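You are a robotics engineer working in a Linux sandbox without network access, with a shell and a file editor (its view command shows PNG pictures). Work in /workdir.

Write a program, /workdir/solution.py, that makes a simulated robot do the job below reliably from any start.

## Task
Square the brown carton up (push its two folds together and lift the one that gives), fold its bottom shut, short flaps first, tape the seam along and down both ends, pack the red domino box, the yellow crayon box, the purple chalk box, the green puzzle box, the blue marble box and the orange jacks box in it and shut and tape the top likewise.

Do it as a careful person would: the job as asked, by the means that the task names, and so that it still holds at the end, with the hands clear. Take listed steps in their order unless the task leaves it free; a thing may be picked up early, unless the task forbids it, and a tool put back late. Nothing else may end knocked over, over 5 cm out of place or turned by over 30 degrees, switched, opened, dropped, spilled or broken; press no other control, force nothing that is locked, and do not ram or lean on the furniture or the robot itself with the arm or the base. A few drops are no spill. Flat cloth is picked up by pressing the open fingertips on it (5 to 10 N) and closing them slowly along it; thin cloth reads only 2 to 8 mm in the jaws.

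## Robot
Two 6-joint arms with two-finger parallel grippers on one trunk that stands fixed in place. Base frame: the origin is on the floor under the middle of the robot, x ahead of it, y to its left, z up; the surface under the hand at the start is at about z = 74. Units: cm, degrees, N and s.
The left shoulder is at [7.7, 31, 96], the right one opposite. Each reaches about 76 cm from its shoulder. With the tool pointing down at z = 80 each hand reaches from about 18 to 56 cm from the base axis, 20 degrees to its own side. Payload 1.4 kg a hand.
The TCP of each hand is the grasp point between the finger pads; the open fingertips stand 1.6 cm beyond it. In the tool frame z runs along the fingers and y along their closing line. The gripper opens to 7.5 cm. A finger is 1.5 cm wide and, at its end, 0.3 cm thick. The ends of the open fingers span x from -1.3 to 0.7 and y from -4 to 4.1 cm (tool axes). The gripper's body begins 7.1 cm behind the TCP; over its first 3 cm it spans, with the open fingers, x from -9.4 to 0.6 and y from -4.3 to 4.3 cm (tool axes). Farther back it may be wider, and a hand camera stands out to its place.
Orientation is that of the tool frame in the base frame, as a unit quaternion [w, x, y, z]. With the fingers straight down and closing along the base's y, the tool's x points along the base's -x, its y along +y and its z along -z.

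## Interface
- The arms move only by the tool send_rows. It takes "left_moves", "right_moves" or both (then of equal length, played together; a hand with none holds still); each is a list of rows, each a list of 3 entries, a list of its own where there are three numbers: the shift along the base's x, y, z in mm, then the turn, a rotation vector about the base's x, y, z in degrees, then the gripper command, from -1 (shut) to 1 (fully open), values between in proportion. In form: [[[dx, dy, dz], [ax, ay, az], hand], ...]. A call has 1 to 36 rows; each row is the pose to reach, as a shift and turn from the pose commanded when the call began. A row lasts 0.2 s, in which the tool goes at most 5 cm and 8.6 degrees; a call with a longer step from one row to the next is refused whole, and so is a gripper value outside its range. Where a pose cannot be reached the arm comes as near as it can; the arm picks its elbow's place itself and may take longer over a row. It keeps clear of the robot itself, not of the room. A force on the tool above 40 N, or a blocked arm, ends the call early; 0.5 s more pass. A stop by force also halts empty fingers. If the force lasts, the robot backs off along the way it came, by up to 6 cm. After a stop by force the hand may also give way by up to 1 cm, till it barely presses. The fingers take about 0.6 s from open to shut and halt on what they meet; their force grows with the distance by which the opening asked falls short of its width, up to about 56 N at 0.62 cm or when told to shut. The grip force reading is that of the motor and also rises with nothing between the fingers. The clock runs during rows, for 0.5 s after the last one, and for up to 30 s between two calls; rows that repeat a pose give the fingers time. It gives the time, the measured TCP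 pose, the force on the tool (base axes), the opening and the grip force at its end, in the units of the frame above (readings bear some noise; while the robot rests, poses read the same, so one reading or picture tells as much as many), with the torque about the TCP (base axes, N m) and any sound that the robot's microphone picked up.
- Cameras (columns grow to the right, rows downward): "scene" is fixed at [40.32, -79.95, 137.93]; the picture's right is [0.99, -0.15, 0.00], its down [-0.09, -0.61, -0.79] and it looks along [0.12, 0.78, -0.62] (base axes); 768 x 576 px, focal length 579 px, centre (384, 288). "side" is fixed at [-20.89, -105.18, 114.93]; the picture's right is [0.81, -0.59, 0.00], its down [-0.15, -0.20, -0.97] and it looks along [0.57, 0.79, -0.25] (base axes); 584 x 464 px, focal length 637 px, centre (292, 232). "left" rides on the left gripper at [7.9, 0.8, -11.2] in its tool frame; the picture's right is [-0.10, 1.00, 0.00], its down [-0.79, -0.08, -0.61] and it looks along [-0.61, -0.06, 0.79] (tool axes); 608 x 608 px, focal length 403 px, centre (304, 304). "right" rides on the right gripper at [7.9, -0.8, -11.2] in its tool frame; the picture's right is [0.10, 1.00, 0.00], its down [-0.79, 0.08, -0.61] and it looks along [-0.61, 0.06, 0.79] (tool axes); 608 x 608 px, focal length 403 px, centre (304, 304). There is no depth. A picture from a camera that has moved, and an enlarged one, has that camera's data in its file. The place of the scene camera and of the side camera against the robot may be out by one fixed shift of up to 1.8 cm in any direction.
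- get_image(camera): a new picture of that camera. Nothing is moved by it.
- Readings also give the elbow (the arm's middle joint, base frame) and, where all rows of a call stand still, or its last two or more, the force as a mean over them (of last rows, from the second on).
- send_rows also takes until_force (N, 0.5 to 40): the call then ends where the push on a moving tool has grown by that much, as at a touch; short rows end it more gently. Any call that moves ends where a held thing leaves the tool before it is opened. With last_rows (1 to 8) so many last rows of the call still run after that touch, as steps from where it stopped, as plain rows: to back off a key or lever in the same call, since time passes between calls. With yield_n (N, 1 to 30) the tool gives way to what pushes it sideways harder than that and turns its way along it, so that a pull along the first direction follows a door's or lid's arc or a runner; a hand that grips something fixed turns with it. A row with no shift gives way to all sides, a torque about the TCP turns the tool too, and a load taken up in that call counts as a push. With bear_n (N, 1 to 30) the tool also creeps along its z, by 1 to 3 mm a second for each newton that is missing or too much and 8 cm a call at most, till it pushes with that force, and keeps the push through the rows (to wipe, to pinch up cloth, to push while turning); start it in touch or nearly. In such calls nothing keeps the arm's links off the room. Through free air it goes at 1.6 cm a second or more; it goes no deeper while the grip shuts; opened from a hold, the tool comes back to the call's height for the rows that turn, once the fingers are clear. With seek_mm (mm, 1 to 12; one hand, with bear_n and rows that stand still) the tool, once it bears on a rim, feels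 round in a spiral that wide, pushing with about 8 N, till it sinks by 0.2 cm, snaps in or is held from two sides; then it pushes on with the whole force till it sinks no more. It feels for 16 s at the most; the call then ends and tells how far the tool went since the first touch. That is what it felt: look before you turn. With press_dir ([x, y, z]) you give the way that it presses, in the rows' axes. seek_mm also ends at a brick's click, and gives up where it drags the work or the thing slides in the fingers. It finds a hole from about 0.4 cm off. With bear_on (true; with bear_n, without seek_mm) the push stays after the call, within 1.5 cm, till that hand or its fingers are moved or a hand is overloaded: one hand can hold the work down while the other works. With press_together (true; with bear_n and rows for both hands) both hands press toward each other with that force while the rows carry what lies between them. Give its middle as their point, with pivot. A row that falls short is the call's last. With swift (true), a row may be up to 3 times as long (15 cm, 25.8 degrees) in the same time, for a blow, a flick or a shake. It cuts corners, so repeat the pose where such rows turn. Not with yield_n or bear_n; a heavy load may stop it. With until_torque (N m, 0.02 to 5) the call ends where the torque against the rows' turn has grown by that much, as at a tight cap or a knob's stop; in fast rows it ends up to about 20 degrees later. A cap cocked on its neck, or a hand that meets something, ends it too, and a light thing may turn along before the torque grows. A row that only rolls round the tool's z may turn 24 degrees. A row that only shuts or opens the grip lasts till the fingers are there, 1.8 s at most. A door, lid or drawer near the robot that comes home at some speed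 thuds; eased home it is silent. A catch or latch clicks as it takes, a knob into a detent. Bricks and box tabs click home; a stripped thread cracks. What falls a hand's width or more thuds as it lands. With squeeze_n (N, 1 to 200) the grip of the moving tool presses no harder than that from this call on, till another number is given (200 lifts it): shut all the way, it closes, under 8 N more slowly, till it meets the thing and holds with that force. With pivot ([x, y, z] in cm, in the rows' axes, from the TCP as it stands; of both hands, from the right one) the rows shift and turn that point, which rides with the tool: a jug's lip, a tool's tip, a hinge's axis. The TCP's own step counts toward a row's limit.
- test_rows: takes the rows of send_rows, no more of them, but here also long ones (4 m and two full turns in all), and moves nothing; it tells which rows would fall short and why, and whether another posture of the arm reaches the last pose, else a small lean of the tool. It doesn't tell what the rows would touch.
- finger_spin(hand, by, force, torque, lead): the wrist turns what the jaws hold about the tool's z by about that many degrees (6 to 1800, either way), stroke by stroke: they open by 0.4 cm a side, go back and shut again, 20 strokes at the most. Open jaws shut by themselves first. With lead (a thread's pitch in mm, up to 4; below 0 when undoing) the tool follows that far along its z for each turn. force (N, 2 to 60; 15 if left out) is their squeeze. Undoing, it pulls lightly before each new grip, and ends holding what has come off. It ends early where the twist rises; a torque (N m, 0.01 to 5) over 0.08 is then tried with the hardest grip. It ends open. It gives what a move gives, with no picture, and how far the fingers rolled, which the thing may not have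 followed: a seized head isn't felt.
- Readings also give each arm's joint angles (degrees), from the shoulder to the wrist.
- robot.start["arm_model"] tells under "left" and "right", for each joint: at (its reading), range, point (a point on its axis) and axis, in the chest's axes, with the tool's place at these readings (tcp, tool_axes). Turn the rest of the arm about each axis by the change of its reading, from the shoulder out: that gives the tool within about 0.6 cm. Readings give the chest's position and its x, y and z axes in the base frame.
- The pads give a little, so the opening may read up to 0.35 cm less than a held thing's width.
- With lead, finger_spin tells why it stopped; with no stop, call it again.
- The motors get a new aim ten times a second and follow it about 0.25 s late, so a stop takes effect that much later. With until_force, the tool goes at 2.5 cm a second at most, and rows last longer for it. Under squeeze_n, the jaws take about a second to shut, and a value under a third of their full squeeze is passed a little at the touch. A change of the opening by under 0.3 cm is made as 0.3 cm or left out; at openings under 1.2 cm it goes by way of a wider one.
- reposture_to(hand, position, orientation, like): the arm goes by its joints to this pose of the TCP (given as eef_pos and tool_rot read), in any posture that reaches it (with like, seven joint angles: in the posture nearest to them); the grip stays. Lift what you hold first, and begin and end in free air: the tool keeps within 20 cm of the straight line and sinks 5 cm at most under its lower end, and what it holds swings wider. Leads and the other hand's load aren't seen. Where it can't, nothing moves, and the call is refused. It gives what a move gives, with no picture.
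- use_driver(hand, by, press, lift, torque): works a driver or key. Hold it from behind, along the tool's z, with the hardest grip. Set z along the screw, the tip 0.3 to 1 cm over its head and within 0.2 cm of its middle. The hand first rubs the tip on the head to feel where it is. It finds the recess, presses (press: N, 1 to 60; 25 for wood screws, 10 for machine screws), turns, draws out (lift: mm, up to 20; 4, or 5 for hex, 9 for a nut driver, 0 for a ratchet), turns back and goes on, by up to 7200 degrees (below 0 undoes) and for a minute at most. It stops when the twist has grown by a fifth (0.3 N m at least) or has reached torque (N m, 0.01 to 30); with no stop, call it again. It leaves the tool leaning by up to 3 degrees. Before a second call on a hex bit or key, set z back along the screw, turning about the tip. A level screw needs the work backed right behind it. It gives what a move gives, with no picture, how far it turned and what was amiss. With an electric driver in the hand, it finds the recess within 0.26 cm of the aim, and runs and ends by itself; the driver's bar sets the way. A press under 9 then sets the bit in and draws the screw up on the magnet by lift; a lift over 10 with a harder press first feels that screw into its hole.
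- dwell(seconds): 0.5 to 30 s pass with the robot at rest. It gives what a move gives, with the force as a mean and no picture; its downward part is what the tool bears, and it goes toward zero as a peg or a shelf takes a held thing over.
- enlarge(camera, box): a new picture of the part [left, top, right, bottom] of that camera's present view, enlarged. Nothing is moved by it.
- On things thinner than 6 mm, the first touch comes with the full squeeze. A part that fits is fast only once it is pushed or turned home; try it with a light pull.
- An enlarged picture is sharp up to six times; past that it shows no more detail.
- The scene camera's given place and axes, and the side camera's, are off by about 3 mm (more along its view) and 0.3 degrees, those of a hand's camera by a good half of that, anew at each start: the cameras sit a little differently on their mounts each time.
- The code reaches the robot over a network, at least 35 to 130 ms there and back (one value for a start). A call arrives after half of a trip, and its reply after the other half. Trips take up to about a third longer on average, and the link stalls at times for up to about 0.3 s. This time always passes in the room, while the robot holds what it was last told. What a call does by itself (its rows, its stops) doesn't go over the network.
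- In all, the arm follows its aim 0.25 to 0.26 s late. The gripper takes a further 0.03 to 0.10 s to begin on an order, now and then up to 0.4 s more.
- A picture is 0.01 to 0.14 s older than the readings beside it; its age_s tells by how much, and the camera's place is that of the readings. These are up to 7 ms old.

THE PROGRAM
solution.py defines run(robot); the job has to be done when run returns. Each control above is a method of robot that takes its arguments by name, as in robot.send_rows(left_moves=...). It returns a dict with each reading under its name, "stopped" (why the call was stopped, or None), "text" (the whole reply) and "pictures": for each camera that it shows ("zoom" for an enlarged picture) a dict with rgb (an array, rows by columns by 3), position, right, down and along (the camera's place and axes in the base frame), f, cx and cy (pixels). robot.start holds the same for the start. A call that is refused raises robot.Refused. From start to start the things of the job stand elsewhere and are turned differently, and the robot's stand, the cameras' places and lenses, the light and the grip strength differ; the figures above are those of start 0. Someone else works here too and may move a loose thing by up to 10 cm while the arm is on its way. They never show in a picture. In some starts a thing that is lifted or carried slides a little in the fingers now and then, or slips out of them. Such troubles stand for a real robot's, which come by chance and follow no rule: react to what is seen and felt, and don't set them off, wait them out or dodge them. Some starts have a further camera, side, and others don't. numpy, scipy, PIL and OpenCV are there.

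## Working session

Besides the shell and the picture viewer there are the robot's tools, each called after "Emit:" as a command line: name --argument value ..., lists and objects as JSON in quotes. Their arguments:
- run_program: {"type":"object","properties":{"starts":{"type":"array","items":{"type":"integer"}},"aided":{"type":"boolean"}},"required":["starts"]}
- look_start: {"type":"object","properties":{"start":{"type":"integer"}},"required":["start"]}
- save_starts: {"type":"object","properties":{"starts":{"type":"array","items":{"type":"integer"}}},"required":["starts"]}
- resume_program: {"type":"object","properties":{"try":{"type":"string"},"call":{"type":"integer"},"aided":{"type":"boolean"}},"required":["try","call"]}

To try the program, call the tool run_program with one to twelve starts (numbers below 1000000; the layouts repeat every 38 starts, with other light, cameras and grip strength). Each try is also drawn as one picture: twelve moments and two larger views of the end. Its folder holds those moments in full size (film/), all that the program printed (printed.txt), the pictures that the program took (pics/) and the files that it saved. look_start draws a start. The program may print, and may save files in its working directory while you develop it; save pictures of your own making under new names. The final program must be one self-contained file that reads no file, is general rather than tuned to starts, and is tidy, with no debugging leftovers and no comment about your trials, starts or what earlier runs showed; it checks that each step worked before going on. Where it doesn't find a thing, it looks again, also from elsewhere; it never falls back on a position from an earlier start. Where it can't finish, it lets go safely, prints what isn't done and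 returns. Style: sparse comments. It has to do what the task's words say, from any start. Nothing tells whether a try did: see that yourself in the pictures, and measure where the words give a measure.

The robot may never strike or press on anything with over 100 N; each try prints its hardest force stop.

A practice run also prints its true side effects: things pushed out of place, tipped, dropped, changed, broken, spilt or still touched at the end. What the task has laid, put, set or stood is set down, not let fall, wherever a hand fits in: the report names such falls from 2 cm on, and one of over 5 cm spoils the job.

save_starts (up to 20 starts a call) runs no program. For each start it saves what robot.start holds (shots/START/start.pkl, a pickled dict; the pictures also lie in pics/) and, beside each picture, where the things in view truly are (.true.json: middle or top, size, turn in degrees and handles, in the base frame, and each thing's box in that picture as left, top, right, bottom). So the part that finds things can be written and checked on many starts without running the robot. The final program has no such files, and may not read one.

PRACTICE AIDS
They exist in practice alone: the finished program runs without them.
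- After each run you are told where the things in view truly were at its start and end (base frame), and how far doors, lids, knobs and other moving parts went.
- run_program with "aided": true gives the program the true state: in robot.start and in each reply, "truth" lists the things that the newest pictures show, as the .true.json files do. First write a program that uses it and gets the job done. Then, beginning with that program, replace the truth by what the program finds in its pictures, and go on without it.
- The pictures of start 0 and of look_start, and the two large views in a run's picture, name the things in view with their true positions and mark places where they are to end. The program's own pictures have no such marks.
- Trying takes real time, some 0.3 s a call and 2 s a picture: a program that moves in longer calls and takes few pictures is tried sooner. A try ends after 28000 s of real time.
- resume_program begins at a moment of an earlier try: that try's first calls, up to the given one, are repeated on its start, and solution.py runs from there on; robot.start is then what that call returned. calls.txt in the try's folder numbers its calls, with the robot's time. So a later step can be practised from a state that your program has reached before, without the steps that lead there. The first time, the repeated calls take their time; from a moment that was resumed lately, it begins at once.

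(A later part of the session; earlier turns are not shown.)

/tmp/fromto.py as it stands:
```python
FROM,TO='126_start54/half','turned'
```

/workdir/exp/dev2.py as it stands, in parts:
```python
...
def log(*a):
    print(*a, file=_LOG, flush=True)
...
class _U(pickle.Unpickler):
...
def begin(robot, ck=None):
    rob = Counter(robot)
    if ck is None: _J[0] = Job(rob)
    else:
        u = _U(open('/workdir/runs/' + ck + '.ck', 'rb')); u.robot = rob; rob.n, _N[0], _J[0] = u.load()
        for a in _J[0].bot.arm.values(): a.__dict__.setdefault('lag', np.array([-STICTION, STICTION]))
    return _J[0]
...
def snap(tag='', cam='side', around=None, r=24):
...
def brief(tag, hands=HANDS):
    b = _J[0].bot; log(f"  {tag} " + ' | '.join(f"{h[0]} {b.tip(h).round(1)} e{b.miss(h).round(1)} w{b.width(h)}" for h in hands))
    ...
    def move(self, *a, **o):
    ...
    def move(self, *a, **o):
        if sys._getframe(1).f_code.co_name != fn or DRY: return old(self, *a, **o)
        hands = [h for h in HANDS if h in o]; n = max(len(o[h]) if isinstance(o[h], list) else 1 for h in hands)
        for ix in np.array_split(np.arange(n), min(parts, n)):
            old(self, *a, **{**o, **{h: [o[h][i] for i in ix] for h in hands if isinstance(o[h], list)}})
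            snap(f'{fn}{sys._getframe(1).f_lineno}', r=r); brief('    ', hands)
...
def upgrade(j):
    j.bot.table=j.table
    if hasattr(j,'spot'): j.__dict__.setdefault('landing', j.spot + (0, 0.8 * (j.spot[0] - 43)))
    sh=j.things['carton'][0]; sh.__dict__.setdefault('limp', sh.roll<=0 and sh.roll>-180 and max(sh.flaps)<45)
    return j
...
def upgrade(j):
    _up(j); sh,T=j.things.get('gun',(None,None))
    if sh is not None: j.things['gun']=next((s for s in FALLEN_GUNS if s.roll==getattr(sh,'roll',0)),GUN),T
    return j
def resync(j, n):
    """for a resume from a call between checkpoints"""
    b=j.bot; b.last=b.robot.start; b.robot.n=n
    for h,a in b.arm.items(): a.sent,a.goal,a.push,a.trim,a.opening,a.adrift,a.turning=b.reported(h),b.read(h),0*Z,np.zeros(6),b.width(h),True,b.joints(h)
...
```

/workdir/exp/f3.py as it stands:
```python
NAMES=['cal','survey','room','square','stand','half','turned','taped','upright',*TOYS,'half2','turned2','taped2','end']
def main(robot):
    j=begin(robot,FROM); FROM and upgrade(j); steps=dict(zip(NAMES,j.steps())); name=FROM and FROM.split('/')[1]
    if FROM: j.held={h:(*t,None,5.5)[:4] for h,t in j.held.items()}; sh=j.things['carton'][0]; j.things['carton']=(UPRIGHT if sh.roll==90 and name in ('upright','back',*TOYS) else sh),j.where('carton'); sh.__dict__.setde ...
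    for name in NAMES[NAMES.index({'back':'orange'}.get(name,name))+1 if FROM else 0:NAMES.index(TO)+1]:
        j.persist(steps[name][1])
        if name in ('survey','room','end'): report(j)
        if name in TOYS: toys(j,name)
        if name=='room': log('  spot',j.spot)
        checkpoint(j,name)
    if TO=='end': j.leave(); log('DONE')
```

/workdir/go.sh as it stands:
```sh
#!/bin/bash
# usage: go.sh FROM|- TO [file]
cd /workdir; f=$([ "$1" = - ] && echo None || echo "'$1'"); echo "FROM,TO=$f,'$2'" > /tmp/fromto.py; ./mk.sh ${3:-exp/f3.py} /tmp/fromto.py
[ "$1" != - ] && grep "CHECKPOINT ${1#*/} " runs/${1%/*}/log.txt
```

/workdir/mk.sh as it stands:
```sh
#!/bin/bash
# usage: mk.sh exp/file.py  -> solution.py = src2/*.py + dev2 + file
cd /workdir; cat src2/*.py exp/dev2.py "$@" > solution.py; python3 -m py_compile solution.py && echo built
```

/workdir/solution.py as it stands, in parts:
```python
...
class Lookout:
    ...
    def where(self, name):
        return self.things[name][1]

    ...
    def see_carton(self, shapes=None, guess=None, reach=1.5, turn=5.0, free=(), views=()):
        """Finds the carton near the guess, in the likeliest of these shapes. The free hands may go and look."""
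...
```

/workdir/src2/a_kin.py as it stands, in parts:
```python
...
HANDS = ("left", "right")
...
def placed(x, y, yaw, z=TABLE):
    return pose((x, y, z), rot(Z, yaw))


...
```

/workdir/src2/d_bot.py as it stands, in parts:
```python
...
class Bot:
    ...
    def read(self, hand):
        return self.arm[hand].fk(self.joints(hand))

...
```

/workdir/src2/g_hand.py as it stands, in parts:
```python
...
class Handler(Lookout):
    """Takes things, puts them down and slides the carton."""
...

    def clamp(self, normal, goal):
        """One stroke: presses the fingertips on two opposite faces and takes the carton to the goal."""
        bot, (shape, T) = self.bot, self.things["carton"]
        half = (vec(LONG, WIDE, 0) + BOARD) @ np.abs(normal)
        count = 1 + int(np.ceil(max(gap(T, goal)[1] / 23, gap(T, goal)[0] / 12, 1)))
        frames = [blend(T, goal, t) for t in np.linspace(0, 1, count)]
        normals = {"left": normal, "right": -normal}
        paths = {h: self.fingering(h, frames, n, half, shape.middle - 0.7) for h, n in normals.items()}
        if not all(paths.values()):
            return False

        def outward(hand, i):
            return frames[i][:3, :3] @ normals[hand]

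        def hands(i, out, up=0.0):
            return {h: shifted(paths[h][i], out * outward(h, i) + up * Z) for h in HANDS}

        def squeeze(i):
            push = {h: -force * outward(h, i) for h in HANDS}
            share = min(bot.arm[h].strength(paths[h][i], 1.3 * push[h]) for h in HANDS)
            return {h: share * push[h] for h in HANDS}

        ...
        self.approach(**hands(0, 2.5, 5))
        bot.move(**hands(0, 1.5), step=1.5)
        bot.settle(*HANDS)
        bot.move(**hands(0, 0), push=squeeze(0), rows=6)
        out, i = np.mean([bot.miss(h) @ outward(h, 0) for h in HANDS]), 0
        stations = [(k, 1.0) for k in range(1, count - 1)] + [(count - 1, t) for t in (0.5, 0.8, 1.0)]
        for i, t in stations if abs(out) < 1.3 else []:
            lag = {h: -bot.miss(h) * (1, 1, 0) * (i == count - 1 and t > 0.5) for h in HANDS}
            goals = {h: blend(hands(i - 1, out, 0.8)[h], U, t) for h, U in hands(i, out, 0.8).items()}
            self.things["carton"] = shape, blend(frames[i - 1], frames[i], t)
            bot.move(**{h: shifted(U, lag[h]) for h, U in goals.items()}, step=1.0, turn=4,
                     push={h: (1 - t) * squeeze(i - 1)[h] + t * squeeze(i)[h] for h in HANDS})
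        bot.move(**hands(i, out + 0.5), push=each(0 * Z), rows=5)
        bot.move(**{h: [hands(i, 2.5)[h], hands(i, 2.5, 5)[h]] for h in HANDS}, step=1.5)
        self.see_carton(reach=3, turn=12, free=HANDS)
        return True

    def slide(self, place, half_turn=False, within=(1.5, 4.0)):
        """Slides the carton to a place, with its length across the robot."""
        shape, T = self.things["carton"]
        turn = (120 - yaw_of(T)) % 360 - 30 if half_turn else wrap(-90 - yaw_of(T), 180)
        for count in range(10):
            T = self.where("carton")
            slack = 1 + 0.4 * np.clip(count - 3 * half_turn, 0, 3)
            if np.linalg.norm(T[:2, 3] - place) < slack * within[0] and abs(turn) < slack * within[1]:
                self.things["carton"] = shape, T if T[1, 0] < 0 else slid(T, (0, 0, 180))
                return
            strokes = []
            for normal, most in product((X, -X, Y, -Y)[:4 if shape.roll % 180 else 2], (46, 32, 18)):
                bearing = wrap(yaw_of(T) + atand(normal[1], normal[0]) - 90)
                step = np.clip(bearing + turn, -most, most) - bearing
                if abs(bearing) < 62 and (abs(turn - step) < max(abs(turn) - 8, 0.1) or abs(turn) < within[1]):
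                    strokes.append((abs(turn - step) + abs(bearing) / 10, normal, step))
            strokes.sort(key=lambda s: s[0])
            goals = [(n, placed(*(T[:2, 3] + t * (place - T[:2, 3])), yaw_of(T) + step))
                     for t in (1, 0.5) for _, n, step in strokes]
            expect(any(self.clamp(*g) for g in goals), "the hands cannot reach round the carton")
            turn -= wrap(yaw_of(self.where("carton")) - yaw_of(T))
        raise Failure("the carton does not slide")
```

```bash
cd /workdir && cat > exp/x2.py <<'E'
import textwrap
P=dict(lift=0.8,force=1.0,low=0.7,step=1.0,up=0.0)
_src=open('/workdir/src2/g_hand.py').read(); _src=textwrap.dedent(_src[_src.index('    def clamp('):_src.index('    def slide(')])
for a,b in (("out, 0.8)","out, P['lift'])"),("shape.middle - 0.7","shape.middle - P['low']"),("step=1.0, turn=4","step=P['step'], turn=4*P['step']"),("-force * outward(h, i)","-force * P['force'] * outward(h, i) + P['up']*Z"),
   ("    bot.move(**hands(i, out + 0.5)","    snap('end'); brief('   '); log('   F',[bot.last[h+'_contact_force'] for h in HANDS])\n    bot.move(**hands(i, out + 0.5)")):
    assert a in _src,a; _src=_src.replace(a,b)
exec(_src); Handler.clamp=clamp
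def main(robot):
    j=upgrade(begin(robot,FROM)); b=j.bot; resync(j,438)
    sh=j.things['carton'][0]; j.things['carton']=sh,placed(50.9,-12.1,88); j.see_carton(reach=3,turn=12,free=HANDS)
    base=dict(P)
    for opt in ({},{'lift':2.0},{'low':3.0},{'force':1.5},{'step':.5},{'up':1.5},{}):
        P.update(base); P.update(opt); log('OPT',opt)
        if j.where('carton')[0,3]<49: j.clamp(X,placed(51,-13,90))
        j.clamp(X,placed(43,-13,90))
E
./go.sh 126_start54/half turned exp/x2.py
```

```text
built
CHECKPOINT half call 369 t 526.3 real 595
```

Emit:
resume_program --try "126_start54" --call 438 --aided true

```text
start 54: the program ran to its end; ended at 1016 s after 237 calls; force stops 0; side effects: none; picture: runs/128_start54/film.png
truly, at the start (base frame, cm): brown carton middle [27.4, -19.6, 74.2], turned -81.0 degrees; red domino box middle [30.2, 3.6, 75.7], turned 127.0 degrees; brown carton inside top [23.5, -20.2, 81.8], turned -81.0 degrees; yellow crayon box middle [26.0, 18.4, 75.1], turned -28.0 degrees; purple chalk box middle [56.8, 9.6, 75.3], turned 17.0 degrees; green puzzle box middle [56.1, 28.6, 75.8], turned 104.0 degrees; blue marble box middle [42.8, 15.6, 75.8], turned -76.0 degrees; orange jacks box middle [35.1, 32.0, 75.5], turned 172.0 degrees; brown carton left top flap middle [34.7, -14.9, 74.8], turned to 0.0 degrees (shut 90.0, open 0.0); brown carton front top flap middle [35.7, -18.3, 74.2], turned to 0.0 degrees (shut 90.0, open 0.0); brown carton left wall middle [26.8, -16.1, 74.8], turned to 2.0 degrees (shut 90.0, open 0.0); brown carton back top flap middle [38.0, -33.1, 75.1], turned to 0.0 degrees (shut 90.0, open 0.0); brown carton left bottom flap middle [18.9, -17.4, 74.8], turned to 0.0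 degrees (shut 90.0, open 0.0); brown carton back wall middle [29.8, -34.4, 75.1], turned to 178.0 degrees (shut 90.0, open 0.0); brown carton front bottom flap middle [19.1, -20.9, 74.2], turned to 0.0 degrees (shut 90.0, open 0.0); brown carton right top flap middle [38.2, -36.6, 74.4], turned to -0.0 degrees (shut 90.0, open 0.0)
truly, at the end (base frame, cm): brown carton middle [50.9, -12.1, 86.1], turned 92.0 degrees; red domino box middle [24.0, 2.2, 75.7], turned -90.0 degrees; brown carton inside top [43.2, -12.5, 90.1], turned 92.0 degrees; yellow crayon box middle [26.0, 18.4, 75.1], turned -28.0 degrees; purple chalk box middle [56.8, 9.6, 75.3], turned 17.0 degrees; green puzzle box middle [56.1, 28.6, 75.8], turned 104.0 degrees; blue marble box middle [42.8, 15.6, 75.8], turned -76.0 degrees; orange jacks box middle [35.1, 32.0, 75.5], turned 172.0 degrees; brown carton left bottom flap middle [43.4, -19.9, 90.3], turned to 89.8 degrees (shut 90.0, open 0.0); brown carton left wall middle [43.7, -23.7, 86.1], turned to 90.6 degrees (shut 90.0, open 0.0); brown carton back bottom flap middle [39.3, -12.8, 90.7], turned to 90.1 degrees (shut 90.0, open 0.0); brown carton back wall middle [35.5, -12.9, 86.1], turned to 89.4 degrees (shut 90.0, open 0.0); brown carton front bottom flap middle [47.0, -12.3, 90.7], turned to 90.1 degrees (shut 90.0, open 0.0); brown carton left top flap middle [43.7, -23.7, 78.1], turned to 0.0 degrees (shut 90.0, open 0.0); brown carton right wall middle [42.7, -1.4, 86.1], turned to 90.6 degrees (shut 90.0, open 0.0); brown carton right bottom flap middle [42.9, -5.2, 90.3], turned to 89.8 degrees (shut 90.0, open 0.0)
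truly, parts that move: brown carton left top flap turns from 90 (shut) to 0 (open) degrees: 0 at the start, 0 to 0 on the way, 0 at the end; brown carton front top flap turns from 90 (shut) to 0 (open) degrees: 0 at the start, -0.5 to 1 on the way, 0.9 at the end; brown carton left wall turns from 90 (shut) to 0 (open) degrees: 2 at the start, 2 to 90.6 on the way, 90.6 at the end; brown carton back top flap turns from 90 (shut) to 0 (open) degrees: 0 at the start, 0 to 6.7 on the way, 6.2 at the end; brown carton left bottom flap turns from 90 (shut) to 0 (open) degrees: 0 at the start, 0 to 90 on the way, 89.8 at the end; brown carton back wall turns from 90 (shut) to 0 (open) degrees: 178 at the start, 89.4 to 178 on the way, 89.4 at the end; brown carton front bottom flap turns from 90 (shut) to 0 (open) degrees: 0 at the start, 0 to 90.3 on the way, 90.1 at the end; brown carton right top flap turns from 90 (shut) to 0 (open) degrees: -0 at the start, -0.1 to -0 on the way, -0.1 at the end
```

```bash
cd /workdir && cat > dev/sq.sh <<'E'
sed 's/wall [0-9.]*.*//;s/r-*90 w90.*|/|/;s/see [^(]*//;s/w0.0//g' $1 | awk '/TRUE|^ *l /{printf "%s",$0; next}{print}' | sed 's/  */ /g' | cut -c1-220
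E
bash dev/sq.sh runs/128_start54/log.txt
```

```text
 (50.9,-12.1,88)->(50.8,-12.1,88) | [58.5, -12.0, 86.1] yaw 88.0 tilt 90 
OPT {}
 TRUE end [59.0, -12.5, 86.1] yaw 91.0 tilt 90 l [42.5 -4. 87.3] e[-1. -2.4 1. ] | r [ 42.6 -23.2 86.4] e[-0.3 1.5 0.1] F [[4.7, -2.8, -1.5], [4.9, -1.0, -0.6]]
 (43.0,-13.0,90)->(51.4,-13.1,92) | [59.0, -12.5, 86.1] yaw 91.0 tilt 90 
OPT {'lift': 2.0}
 TRUE end [59.1, -12.6, 86.1] yaw 90.0 tilt 90 l [42.5 -3.8 87.9] e[-0.8 -2. 0.4] | r [ 42.4 -22.8 88.1] e[-0.5 2.1 0.6] F [[5.7, -2.5, -1.3], [4.3, -1.6, -0.8]]
 (43.0,-13.0,90)->(51.4,-13.1,91) | [59.1, -12.6, 86.1] yaw 90.0 tilt 90 
OPT {'low': 3.0}
 TRUE end [59.3, -12.4, 86.2] yaw 91.0 tilt 90 l [42.5 -4.1 84.6] e[-0.8 -2.1 0.6] | r [ 42.4 -22.7 84.6] e[-0.5 2.2 0.6] F [[5.0, -1.5, -0.9], [3.9, -1.4, -1.1]]
 (43.0,-13.0,90)->(51.7,-13.0,91) | [59.3, -12.4, 86.1] yaw 91.0 tilt 90 
OPT {'force': 1.5}
 TRUE end [54.7, -12.5, 86.3] yaw 90.0 tilt 90 l [43.3 -1.6 84.9] e[-0.3 0.7 -1.4] | r [ 43.2 -24.7 86.4] e[0.1 0.3 0.1] F [[7.0, 12.2, -1.5], [5.2, -13.1, -1.5]]
 (43.0,-13.0,90)->(46.9,-12.9,90) | [54.6, -12.5, 86.1] yaw 90.0 tilt 90 
OPT {'step': 0.5}
 TRUE end [54.5, -12.4, 86.1] yaw 91.0 tilt 90 l [51. -1.5 86.5] e[-0.2 -0.2 0.2] | r [ 51. -24.6 87. ] e[0.3 0.2 0.7] F [[-11.6, 8.0, 0.5], [-7.4, -6.1, 0.1]]
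 (51.0,-13.0,90)->(46.8,-13.0,91) | [54.5, -12.4, 86.1] yaw 91.0 tilt 90 
 TRUE end [51.6, -12.2, 86.1] yaw 92.0 tilt 90 l [43.1 -1.5 85.9] e[-0. 0.3 -0.4] | r [ 43.1 -24.7 86.3] e[ 0.3 0.1 -0. ] F [[7.0, 6.9, -0.2], [6.0, -9.7, -0.3]]
 (43.0,-13.0,90)->(43.9,-12.8,92) | [51.5, -12.1, 86.1] yaw 92.0 tilt 90 
OPT {'up': 1.5}
 TRUE end [51.6, -12.5, 86.1] yaw 92.0 tilt 90 l [51. -1.5 87.5] e[ 0.1 -0.4 1.2] | r [ 50.9 -24.6 87.4] e[0.4 0. 1.1] F [[-10.3, 8.5, -0.1], [-6.0, -6.0, -0.2]]
 (51.0,-13.0,90)->(44.0,-13.2,92) | [51.6, -12.4, 86.1] yaw 92.0 tilt 90 
 TRUE end [51.2, -12.1, 86.4] yaw 92.0 tilt 90 l [42.9 -1.5 86.5] e[-0.4 0.1 0.2] | r [ 43. -24.7 86.7] e[0.5 0.1 0.4] F [[-9.3, 10.9, -0.6], [4.1, -10.4, -0.5]]
 (43.0,-13.0,90)->(43.5,-12.8,92) | [51.2, -12.2, 86.1] yaw 92.0 tilt 90 
OPT {}
 TRUE end [50.5, -12.1, 86.1] yaw 94.0 tilt 90 l [51.1 -1.6 86.3] e[ 0.1 -0.2 0. ] | r [ 50.8 -24.6 86.9] e[0.3 0.2 0.6] F [[-9.7, 3.6, -0.5], [-7.8, -3.3, -0.6]]
 (51.0,-13.0,90)->(42.3,-10.9,102) | [49.7, -8.9, 86.1] yaw 101.0 tilt 90 
 TRUE end [51.0, -12.2, 86.1] yaw 92.0 tilt 90 l [43.1 -1.7 86.3] e[0.2 0.2 0. ] | r [ 43.1 -24.8 86.3] e[ 0.2 -0.1 -0. ] F [[-6.6, 9.9, -0.1], [5.5, -8.5, 0.4]]
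 (43.0,-13.0,90)->(43.2,-12.9,93) | [50.9, -12.1, 86.1] yaw 92.0 tilt 90 
```

```bash
cd /workdir; ls; wc -l src2/*.py; cat go.sh; cat s.sh
```

```text
__pycache__
dev
dry.sh
exp
go.sh
l.sh
mk.sh
o.sh
pics
runs
s.sh
shots
solution.py
src
src2
src2_bak21
start0
t.sh
v.sh
   213 src2/a_kin.py
   298 src2/b_see.py
    79 src2/c_things.py
   428 src2/d_bot.py
    78 src2/e_cal.py
   172 src2/f_look.py
   390 src2/g_hand.py
   229 src2/h_gun.py
   778 src2/i_job.py
  2665 total
#!/bin/bash
# usage: go.sh FROM|- TO [file]
cd /workdir; f=$([ "$1" = - ] && echo None || echo "'$1'"); echo "FROM,TO=$f,'$2'" > /tmp/fromto.py; ./mk.sh ${3:-exp/f3.py} /tmp/fromto.py
[ "$1" != - ] && grep "CHECKPOINT ${1#*/} " runs/${1%/*}/log.txt
#!/bin/bash
# summary of runs: s.sh 083 084 ...
cd /workdir; for n in "${@:-$(ls runs | tail -1 | cut -c1-3)}"; do for d in runs/${n}_*; do echo "== $d: $(grep CHECKPOINT $d/log.txt | tail -1)"; awk '/CHECKPOINT/{c=$2; next} /!! (FAIL|REACH)|ABORT|DONE|TOY|  tape /{print "  [" c "]" substr($0,1,175)}' $d/log.txt | grep -v "${EX:-zzzz}"; done; done
```

```bash
cd /workdir; cat src2/g_hand.py
```

```text
# ---------------------------------------------------------------- handling

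POSTURES = np.array([aim(leaning(rot(Z, way) @ X, lean), rot(Z, spin) @ X) for lean in (0, 15, 30, 45, 60)
                     for way in range(0, 360 if lean else 1, 30) for spin in range(5, 365, 30)])
TOY_SQUEEZE, TOY_WEIGHT, GUN_WEIGHT = 18, 1.2, 4.5


def both(function, *args, **options):
    return {h: function(h, *args, **options) for h in HANDS}


def each(value):
    return {h: value for h in HANDS}


def backed(T, by=1.0):
    """The pose from which a grip is approached."""
    return shifted(T, by * (4.5 * Z - 3.5 * T[:3, 2]))


def toy_grip(size, flip, lean, along, depth):
    """The tool's pose in a toy's frame; the fingers lean away from the camera's side, and reach depth below its top."""
    R = rot(Z, flip) @ aim(leaning(X, lean), -X)
    corner = vec(0.7 if lean > 0 else -1.3, 0, 1.6)
    p = reaching((along, 0, 0), R, vec(-0.3, 0, 1.2))[:3, 3] * (1, 1, 0)
    return pose(p + Z * (max(size[2] - depth, 0.4) - (R @ corner)[2]), R)


class Handler(Lookout):
    """Takes things, puts them down and slides the carton."""

    def clearance(self, pts, but=()):
        """How far the points keep from the things."""
        near = [(s, T) for name, (s, T) in self.things.items()
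                if name not in but and np.linalg.norm(pts - T[:3, 3], axis=1).min() < (12 if name in TOYS else 40)]
        return min([s.clearance(apply(inv(T), pts)).min() for s, T in near], default=9.0)

    def in_the_way(self, shape, T):
        """Whether a thing at this pose lies where the carton needs room."""
        return any(zone.outside(apply(T, shape.rows[:, 0])).min() < 0 for zone in self.zones)

    def ease(self, hand, T, opening, but=()):
        """How well the hand can come to this grip: at least 0 if it can, and 1 with room to spare."""
        arm, stations = self.bot.arm[hand], [T, backed(T, 0.4), backed(T)]
        reach = arm.margin(T, stations[2]) - 2
        if reach < 0:
            return reach - 9
        pts = np.vstack([apply(U, outline(opening)) for U in stations[:2]])
        body = pts[np.tile(outline(opening)[:, 2] < -3, 2)]
        ease = min(1.0, reach / 8, self.clearance(pts, but) - 0.25, body[:, 2].min() - TABLE - 1.5)
        return ease if pts[:, 0].min() > TRUNK_FRONT + 5 else min(ease, arm.from_trunk(arm.ik(T)[0]) - 0.7)

    def take(self, hand, name, plan, squeeze, width, weight):
        """Grips a thing and lifts it a little. plan() gives the grip in its frame, the opening, and the grip's skew."""
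        bot, arm = self.bot, self.bot.arm[hand]
        for _ in range(4):
            grip, opening, skew = plan()
            shape, T = self.things[name]
            bot.jaws(**{hand: opening}, rows=2)
            bot.make_way(hand, T @ skew @ grip)
            bot.travel(hand, backed(T @ skew @ grip))
            bot.settle(hand, tries=1)
            views = [bot.view(hand)]
            seen = locate(views, shape, T, 1.5, 10)
            # far out, the hand's height is not known well
            seen = max(seen, Sighting(views, shape, seen.T, move=floated, doubt=(3, 3, 30, 0.4)),
                       key=lambda s: s.share + 0.08 * (s is seen))
            if not seen.sure:
                self.find(name)
                continue
            self.things[name] = shape, placed(*seen.T[:2, 3], yaw_of(seen.T))
            if gap(self.where(name), T)[0] > 1.2 or gap(seen.T, T)[1] > 8:
                continue
            goal = seen.T @ skew @ grip
            bot.move(**{hand: backed(goal, 0.5)})
            bot.settle(hand, within=0.15)
            bot.move(**{hand: goal}, step=1.0)
            bot.settle(hand, within=0.3, tries=2 * int(bot.miss(hand)[2] < 1.5))
            if np.linalg.norm(bot.miss(hand)) < 0.9:
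                bot.jaws(**{hand: 0}, squeeze=squeeze, rows=7)
                if abs(bot.width(hand) - width + 0.1) < 0.5:
                    slid_by = inv(skew) @ inv(seen.T) @ bot.read(hand)
                    arm.carry(shape, shifted(grip, (slid_by[:3, 3] - grip[:3, 3]) * (1, 0, 1)), weight)
                    self.held[hand] = name, *self.things.pop(name), opening
                    bot.move(**{hand: shifted(goal, 3.5 * Z)}, step=1.2)
                    return
                bot.jaws(**{hand: opening})
            bot.move(**{hand: backed(goal)})
            self.find(name)
        raise Missed(f"the {name} cannot be gripped")

    def release(self, hand, T, opening):
        """Lowers what the hand holds till it rests at T, and opens."""
        bot, arm = self.bot, self.bot.arm[hand]
        goal = T @ arm.grip
        bot.move(**{hand: shifted(goal, 1.5 * Z)}, step=1.5)
        bot.settle(hand, tries=2 * int(bot.miss(hand)[2] < 1.0))
        bot.move(**{hand: goal}, step=0.5)
        arm.weight = 0.0
        bot.press(**{hand: -1.0 * Z}, rows=3)
        bot.press(**{hand: 0 * Z}, rows=1)
        bot.jaws(**{hand: opening}, rows=4)
        name, shape, _, _ = self.held.pop(hand)
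        self.things[name] = shape, T
        arm.carry()
        arm.trim = np.zeros(6)

    def as_planned(self, name, grip, opening, skew=np.eye(4)):
        """A plan for taking a thing that holds as long as the thing stays as it is now."""
        shape, T = self.things[name]

        def plan():
            if self.things[name][0] is not shape or (np.array(gap(self.where(name), T)) > (2.5, 10)).any():
                raise Moved(f"the {name} has moved")
            return grip, opening, skew

        return plan

    def put(self, hand, T, opening, away=None):
        bot, arm = self.bot, self.bot.arm[hand]
        goal = T @ arm.grip
        bot.make_way(hand, goal)
        bot.travel(hand, shifted(goal, 4.5 * Z), step=2.5)
        self.release(hand, T, opening)
        bot.move(**{hand: backed(goal) if away is None else shifted(goal, away)}, step=1.5)

    def find(self, name):
        if name == "gun":
            self.search(name, [GUN, *FALLEN_GUNS], HANDS[::-1])
            return
        before = self.where(name)
        self.search(name, toy_sides(name), HANDS if before[1, 3] > 0 else HANDS[::-1])
        shape, T = self.things[name]
        self.things[name] = shape, slid(T, (0, 0, 180 * (T[:3, 0] @ before[:3, 0] < 0)))

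    def find_fallen(self, name):
        self.find(name)

    def let_go(self):
        """Eases off, sets down what the hands hold, and looks for what has slipped out of them."""
        bot, fallen = self.bot, []
        for hand, arm in bot.arm.items():
            if hand in self.held:
                bot.jaws(**{hand: 0})
                if bot.width(hand) < 1.0:
                    name, shape, _, _ = self.held.pop(hand)
                    T = bot.read(hand) @ inv(arm.grip)
                    self.things[name] = shape, placed(T[0, 3], T[1, 3], yaw_of(T))
                    fallen.append(name)
            if hand not in self.held:
                arm.carry()
                bot.jaws(**{hand: max(bot.width(hand), 3.0 * (bot.width(hand) > 0.1))})
            arm.goal, arm.trim = bot.read(hand), np.zeros(6)
            with suppress(Failure):
                bot.press(**{hand: 0 * Z})
        for hand in HANDS:
            bot.back_off(hand)
        for name in fallen:
            self.find_fallen(name)
        for hand, (_, _, T, opening) in list(self.held.items()):
            self.put(hand, T, opening)

    def toy_grips(self, hand, name):
        """Ways to grip the toy, the best first: their merit, the grip, the opening and the skew."""
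        (shape, T), found = self.things[name], []
        size, arm = shape.size, self.bot.arm[hand]
        for twist, tilt in ((0, 0), (12, 0), (-12, 0), (0, 9), (0, -9), (12, 9), (-12, 9), (12, -9), (-12, -9)):
            skew = pose(Z * 3 * sind(abs(tilt)), rot(Z, twist) @ rot(X, tilt))
            for flip, lean, along, depth in product((0, 180), (-15, 0, 15, 30, 42, 52), (0, -1, 1), (2.6, 1.6)):
                grip = toy_grip(size, flip, lean, along * (size[0] / 2 - 2.2), depth)
                if arm.margin(T @ skew @ grip) < 2:
                    continue
                for spare in (2.2, 1.3)[:1 + (twist == 0)]:
                    opening = min(7.5, size[1] + spare + abs(twist) / 20)
                    ease = self.ease(hand, T @ skew @ grip, opening, [name])
                    cost = abs(twist) / 30 + abs(tilt) / 20 + abs(lean) / 150 + abs(along) / 5 - 0.15 * (depth + spare)
                    if ease > -0.4:
                        found.append((min(ease, 0.7) * (1 if ease > 0 else 5) - cost, grip, opening, skew))
            if len(found) > 30 and max(f[0] for f in found) > 1:
                break
        return sorted(found, key=lambda f: -f[0])

    def poking(self, hand, points, but):
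        """The hand's poses, all turned alike, with a shut fingertip on each of the points; or None."""
        arm = self.bot.arm[hand]
        away = unit((np.mean(points, 0) - arm.base) * (1, 1, 0))
        for least, lean, spin in product((5, 0.5), (20, 32, 42, 50, 56, 62), (0, 80, -80)):
            R = aim(leaning(away, lean), rot(Z, spin) @ -away)
            poses = [reaching(p, R, vec(0.7 * cosd(spin), 0, 1.6)) for p in points]
            body = np.vstack([apply(T, outline(0.0)[outline(0.0)[:, 2] < -3]) for T in poses])
            if arm.margin(*poses, shifted(poses[0], 2.5 * Z)) > least:
                trunk = min(arm.from_trunk(arm.ik(T)[0]) for T in poses)
                if body[:, 2].min() > TABLE + 2 and self.clearance(body, but) > 0.8 and trunk > 1:
                    return poses
        return None

    def drag(self, paths, force):
        """Presses the fingertips down on something, and draws it along by their friction."""
        bot = self.bot
        bot.move(**{h: shifted(path[0], 1.3 * Z) for h, path in paths.items()})
        bot.settle(*paths, tries=1)
        bot.move(**{h: path[0] for h, path in paths.items()}, push={h: -force * Z for h in paths}, rows=4)
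        bot.move(**{h: path[1:] + path[-1:] for h, path in paths.items()}, step=0.9)
        lags = {h: -bot.miss(h) * (1, 1, 0) for h in paths}
        bot.move(**{h: shifted(path[-1], lags[h]) for h, path in paths.items()}, rows=3)
        bot.move(**{h: path[-1] for h, path in paths.items()}, rows=2)
        bot.move(**{h: shifted(path[-1], 4.5 * Z) for h, path in paths.items()}, push={h: 0 * Z for h in paths}, rows=5)

    def draw_near(self, name):
        """Drags a thing closer that lies beyond a grip, or a toy over onto its face if it stands on a narrow side."""
        bot, (shape, T) = self.bot, self.things[name]
        hand = min(HANDS, key=lambda h: np.linalg.norm(bot.arm[h].base - T[:3, 3]))
        home = unit((bot.arm[hand].base - T[:3, 3]) * (1, 1, 0))
        ways = [far * rot(Z, a) @ home for far in (9, 6) for a in (0, 25, -25, 50, -50)]
        if name in TOYS and shape.size != TOYS[name]:
            ways = [side * (shape.size[2] + 1) * T[:3, 1] for side in (1, -1)]
        way = max(ways, key=lambda d: min(2.0, *(self.clearance(self.corners(name) + t * d, [name]) for t in (0.5, 1))))
        top = T[:3, 3] + shape.corners[:, 2].max() * Z + (0.5 if name in TOYS else -2.2) * home
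        path = self.poking(hand, [top, top + way], [name])
        expect(path, f"the {name} is out of reach")
        bot.shut(hand)
        bot.make_way(hand, *path)
        bot.travel(hand, shifted(path[0], 4 * Z + 3 * home))
        self.drag({hand: path}, 4 if name in TOYS else 9)
        self.things[name] = shape, shifted(T, way)
        self.find(name)

    def free_places(self, name, xs, ys, yaws, zones=(), shape=None):
        """Poses on the table for a thing, each with its distance from the others and from the zones."""
        rim, places = (shape or self.things[name][0]).rows[::2, 0], []
        for x, y, yaw in product(xs, ys, yaws):
            T = placed(x, y, yaw)
            pts = apply(T, rim)
            if self.table.inset(pts) > 1.0 and all(zone.outside(pts).min() > 0.7 for zone in zones):
                places.append((self.clearance(pts, [name]), T))
        return places

    def move_toy(self, name, places):
        """Brings a toy to the first of these places that a hand can serve."""
        for _ in range(4):
            options = sorted(((g[0] + 0.2 * (h == "left"), h, *g[1:]) for h in HANDS for g in self.toy_grips(h, name)),
                             key=lambda o: -o[0])[:40]
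            choice = next(((o, T) for least in (0.7, 0) for first in (options[:8], options[8:]) for T in places()
                           for o in first if self.ease(o[1], T @ o[2], o[3], [name]) >= least), None)
            if choice is None:
                self.draw_near(name)
                continue
            (_, hand, grip, opening, skew), target = choice
            plan = self.as_planned(name, grip, opening, skew)
            try:
                self.take(hand, name, plan, TOY_SQUEEZE, self.things[name][0].size[1], TOY_WEIGHT)
                return self.put(hand, target, opening)
            except Missed:
                self.draw_near(name)
        raise Failure(f"the {name} box cannot be moved")

    def approach(self, **poses):
        """Brings the hands near the carton, and makes sure that it is still where it was."""
        self.bot.make_way(*next(iter(poses.items())))
        for hand, T in poses.items():
            self.bot.travel(hand, T)
        shape, T = self.things["carton"]
        views = [self.bot.view("scene", T[:3, 3] + shape.middle * Z, 28)] + [self.bot.view(h) for h in poses]
        near, far = locate(views, shape, T, 1, 4), locate(views, shape, T, 10, 12)
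        if far.fair and far.merit > near.merit - 0.05:
            if gap(T, far.T)[0] > 1.6 or gap(T, far.T)[1] > 5:
                self.things["carton"] = shape, far.T
                raise Moved("the carton has moved")

    def lay_out(self, place):
        """Drags the flat carton to a place, with its length across the robot."""
        for _ in range(8):
            T = self.where("carton")
            turn = wrap(-90 - yaw_of(T))
            if np.linalg.norm(T[:2, 3] - place) < 2 and abs(turn) < 5:
                return
            frames = [blend(T, placed(*place, yaw_of(T) + np.clip(turn, -65, 65)), t) for t in np.linspace(0, 1, 7)]
            for bearing, ahead in ((125, 0), (100, 0), (145, 0), (100, 5), (90, 8)):
                way, off = frames[3][:3, :3].T @ rot(Z, bearing) @ X, ahead * T[0, :3] + 0.9 * Z
                paths = {h: self.poking(h, [apply(F, r * way + off) for F in frames], ["carton"])
                         for h, r in (("left", 10), ("right", -8.5))}
                if all(paths.values()):
                    break
            expect(all(paths.values()), "the hands cannot reach the carton")
            self.bot.shut(*HANDS)
            self.approach(**{h: shifted(path[0], 4.5 * Z) for h, path in paths.items()})
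            self.drag(paths, 3.5)
            self.things["carton"] = FLAT, frames[-1]
            self.see_carton(reach=3, turn=12, free=HANDS)
        raise Failure("the carton does not slide")

    def fingering(self, hand, frames, normal, half, height):
        """The hand's poses, one for each frame of the carton, with a fingertip on the middle of this face."""
        arm, top = self.bot.arm[hand], self.things["carton"][0].corners[:, 2].max()
        pts = outline(0.0) - FINGERTIP
        far = np.linalg.norm(pts, axis=1)
        middle = blend(frames[0], frames[-1], 0.5)
        choices = []
        for follow in (1.0, 0.5, 0.0)[:1 + 2 * (gap(frames[0], frames[-1])[1] > 10)]:
            poses, scores = [], []
            for T in frames:
                R = rot(Z, (1 - follow) * wrap(yaw_of(middle) - yaw_of(T))) @ POSTURES
                p = pts @ R.transpose(0, 2, 1)
                z = p[..., 2] + height
                out = -np.where((far < 2.5) & (z < top), p @ normal, 9).min(1)
                room = np.minimum(np.maximum(p @ normal + out[:, None], z - top), z)
                scores.append((room / np.minimum(far, 9).clip(1))[:, far > 2.5].min(1))
                poses.append((R, np.outer(half + out, normal) + height * Z))
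            for i, score in enumerate(np.min(scores, 0)):
                if score > 0.08:
                    choices.append((min(score, 0.4), [T @ reaching(p[i], R[i]) for T, (R, p) in zip(frames, poses)]))
        best = (-np.inf, None)
        for score, path in sorted(choices, key=lambda c: -c[0]):
            if 50 * score + 15 < best[0]:
                break
            above = shifted(path[0], 5 * Z + 2.5 * frames[0][:3, :3] @ normal)
            after = shifted(path[-1], 2.5 * frames[-1][:3, :3] @ normal)
            merit = 50 * score + min(15, arm.margin(path[0], path[-1])) - 3 * abs(path[0][2, 2] + 0.8)
            if merit > best[0] and arm.margin(above, *path) > 2:
                qs = [arm.ik(T)[0] for T in (above, *path, after)]
                room = min(self.clearance(apply(T, outline(0.0)), ["carton"]) for T in path)
                if np.abs(np.diff(qs, axis=0)).max() < 60 and min(map(arm.from_trunk, qs)) > 1:
                    best = max(best, (merit + 10 * min(0, room - 1), path), key=lambda b: b[0])
        return best[1]

    def clamp(self, normal, goal):
        """One stroke: presses the fingertips on two opposite faces and takes the carton to the goal."""
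        bot, (shape, T) = self.bot, self.things["carton"]
        half = (vec(LONG, WIDE, 0) + BOARD) @ np.abs(normal)
        count = 1 + int(np.ceil(max(gap(T, goal)[1] / 23, gap(T, goal)[0] / 12, 1)))
        frames = [blend(T, goal, t) for t in np.linspace(0, 1, count)]
        normals = {"left": normal, "right": -normal}
        paths = {h: self.fingering(h, frames, n, half, shape.middle - 0.7) for h, n in normals.items()}
        if not all(paths.values()):
            return False

        def outward(hand, i):
            return frames[i][:3, :3] @ normals[hand]

        def hands(i, out, up=0.0):
            return {h: shifted(paths[h][i], out * outward(h, i) + up * Z) for h in HANDS}

        def squeeze(i):
            push = {h: -force * outward(h, i) for h in HANDS}
            share = min(bot.arm[h].strength(paths[h][i], 1.3 * push[h]) for h in HANDS)
            return {h: share * push[h] for h in HANDS}

        force = 5 if shape.limp else (3.5 + 0.3 * half) * (1.3 if shape.roll == 90 else 1)
        bot.shut(*HANDS)
        self.approach(**hands(0, 2.5, 5))
        bot.move(**hands(0, 1.5), step=1.5)
        bot.settle(*HANDS)
        bot.move(**hands(0, 0), push=squeeze(0), rows=6)
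        out, i = np.mean([bot.miss(h) @ outward(h, 0) for h in HANDS]), 0
        stations = [(k, 1.0) for k in range(1, count - 1)] + [(count - 1, t) for t in (0.5, 0.8, 1.0)]
        for i, t in stations if abs(out) < 1.3 else []:
            lag = {h: -bot.miss(h) * (1, 1, 0) * (i == count - 1 and t > 0.5) for h in HANDS}
            goals = {h: blend(hands(i - 1, out, 0.8)[h], U, t) for h, U in hands(i, out, 0.8).items()}
            self.things["carton"] = shape, blend(frames[i - 1], frames[i], t)
            bot.move(**{h: shifted(U, lag[h]) for h, U in goals.items()}, step=1.0, turn=4,
                     push={h: (1 - t) * squeeze(i - 1)[h] + t * squeeze(i)[h] for h in HANDS})
        bot.move(**hands(i, out + 0.5), push=each(0 * Z), rows=5)
        bot.move(**{h: [hands(i, 2.5)[h], hands(i, 2.5, 5)[h]] for h in HANDS}, step=1.5)
        self.see_carton(reach=3, turn=12, free=HANDS)
        return True

    def slide(self, place, half_turn=False, within=(1.5, 4.0)):
        """Slides the carton to a place, with its length across the robot."""
        shape, T = self.things["carton"]
        turn = (120 - yaw_of(T)) % 360 - 30 if half_turn else wrap(-90 - yaw_of(T), 180)
        for count in range(10):
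            T = self.where("carton")
            slack = 1 + 0.4 * np.clip(count - 3 * half_turn, 0, 3)
            if np.linalg.norm(T[:2, 3] - place) < slack * within[0] and abs(turn) < slack * within[1]:
                self.things["carton"] = shape, T if T[1, 0] < 0 else slid(T, (0, 0, 180))
                return
            strokes = []
            for normal, most in product((X, -X, Y, -Y)[:4 if shape.roll % 180 else 2], (46, 32, 18)):
                bearing = wrap(yaw_of(T) + atand(normal[1], normal[0]) - 90)
                step = np.clip(bearing + turn, -most, most) - bearing
                if abs(bearing) < 62 and (abs(turn - step) < max(abs(turn) - 8, 0.1) or abs(turn) < within[1]):
                    strokes.append((abs(turn - step) + abs(bearing) / 10, normal, step))
            strokes.sort(key=lambda s: s[0])
            goals = [(n, placed(*(T[:2, 3] + t * (place - T[:2, 3])), yaw_of(T) + step))
                     for t in (1, 0.5) for _, n, step in strokes]
            expect(any(self.clamp(*g) for g in goals), "the hands cannot reach round the carton")
            turn -= wrap(yaw_of(self.where("carton")) - yaw_of(T))
        raise Failure("the carton does not slide")
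```

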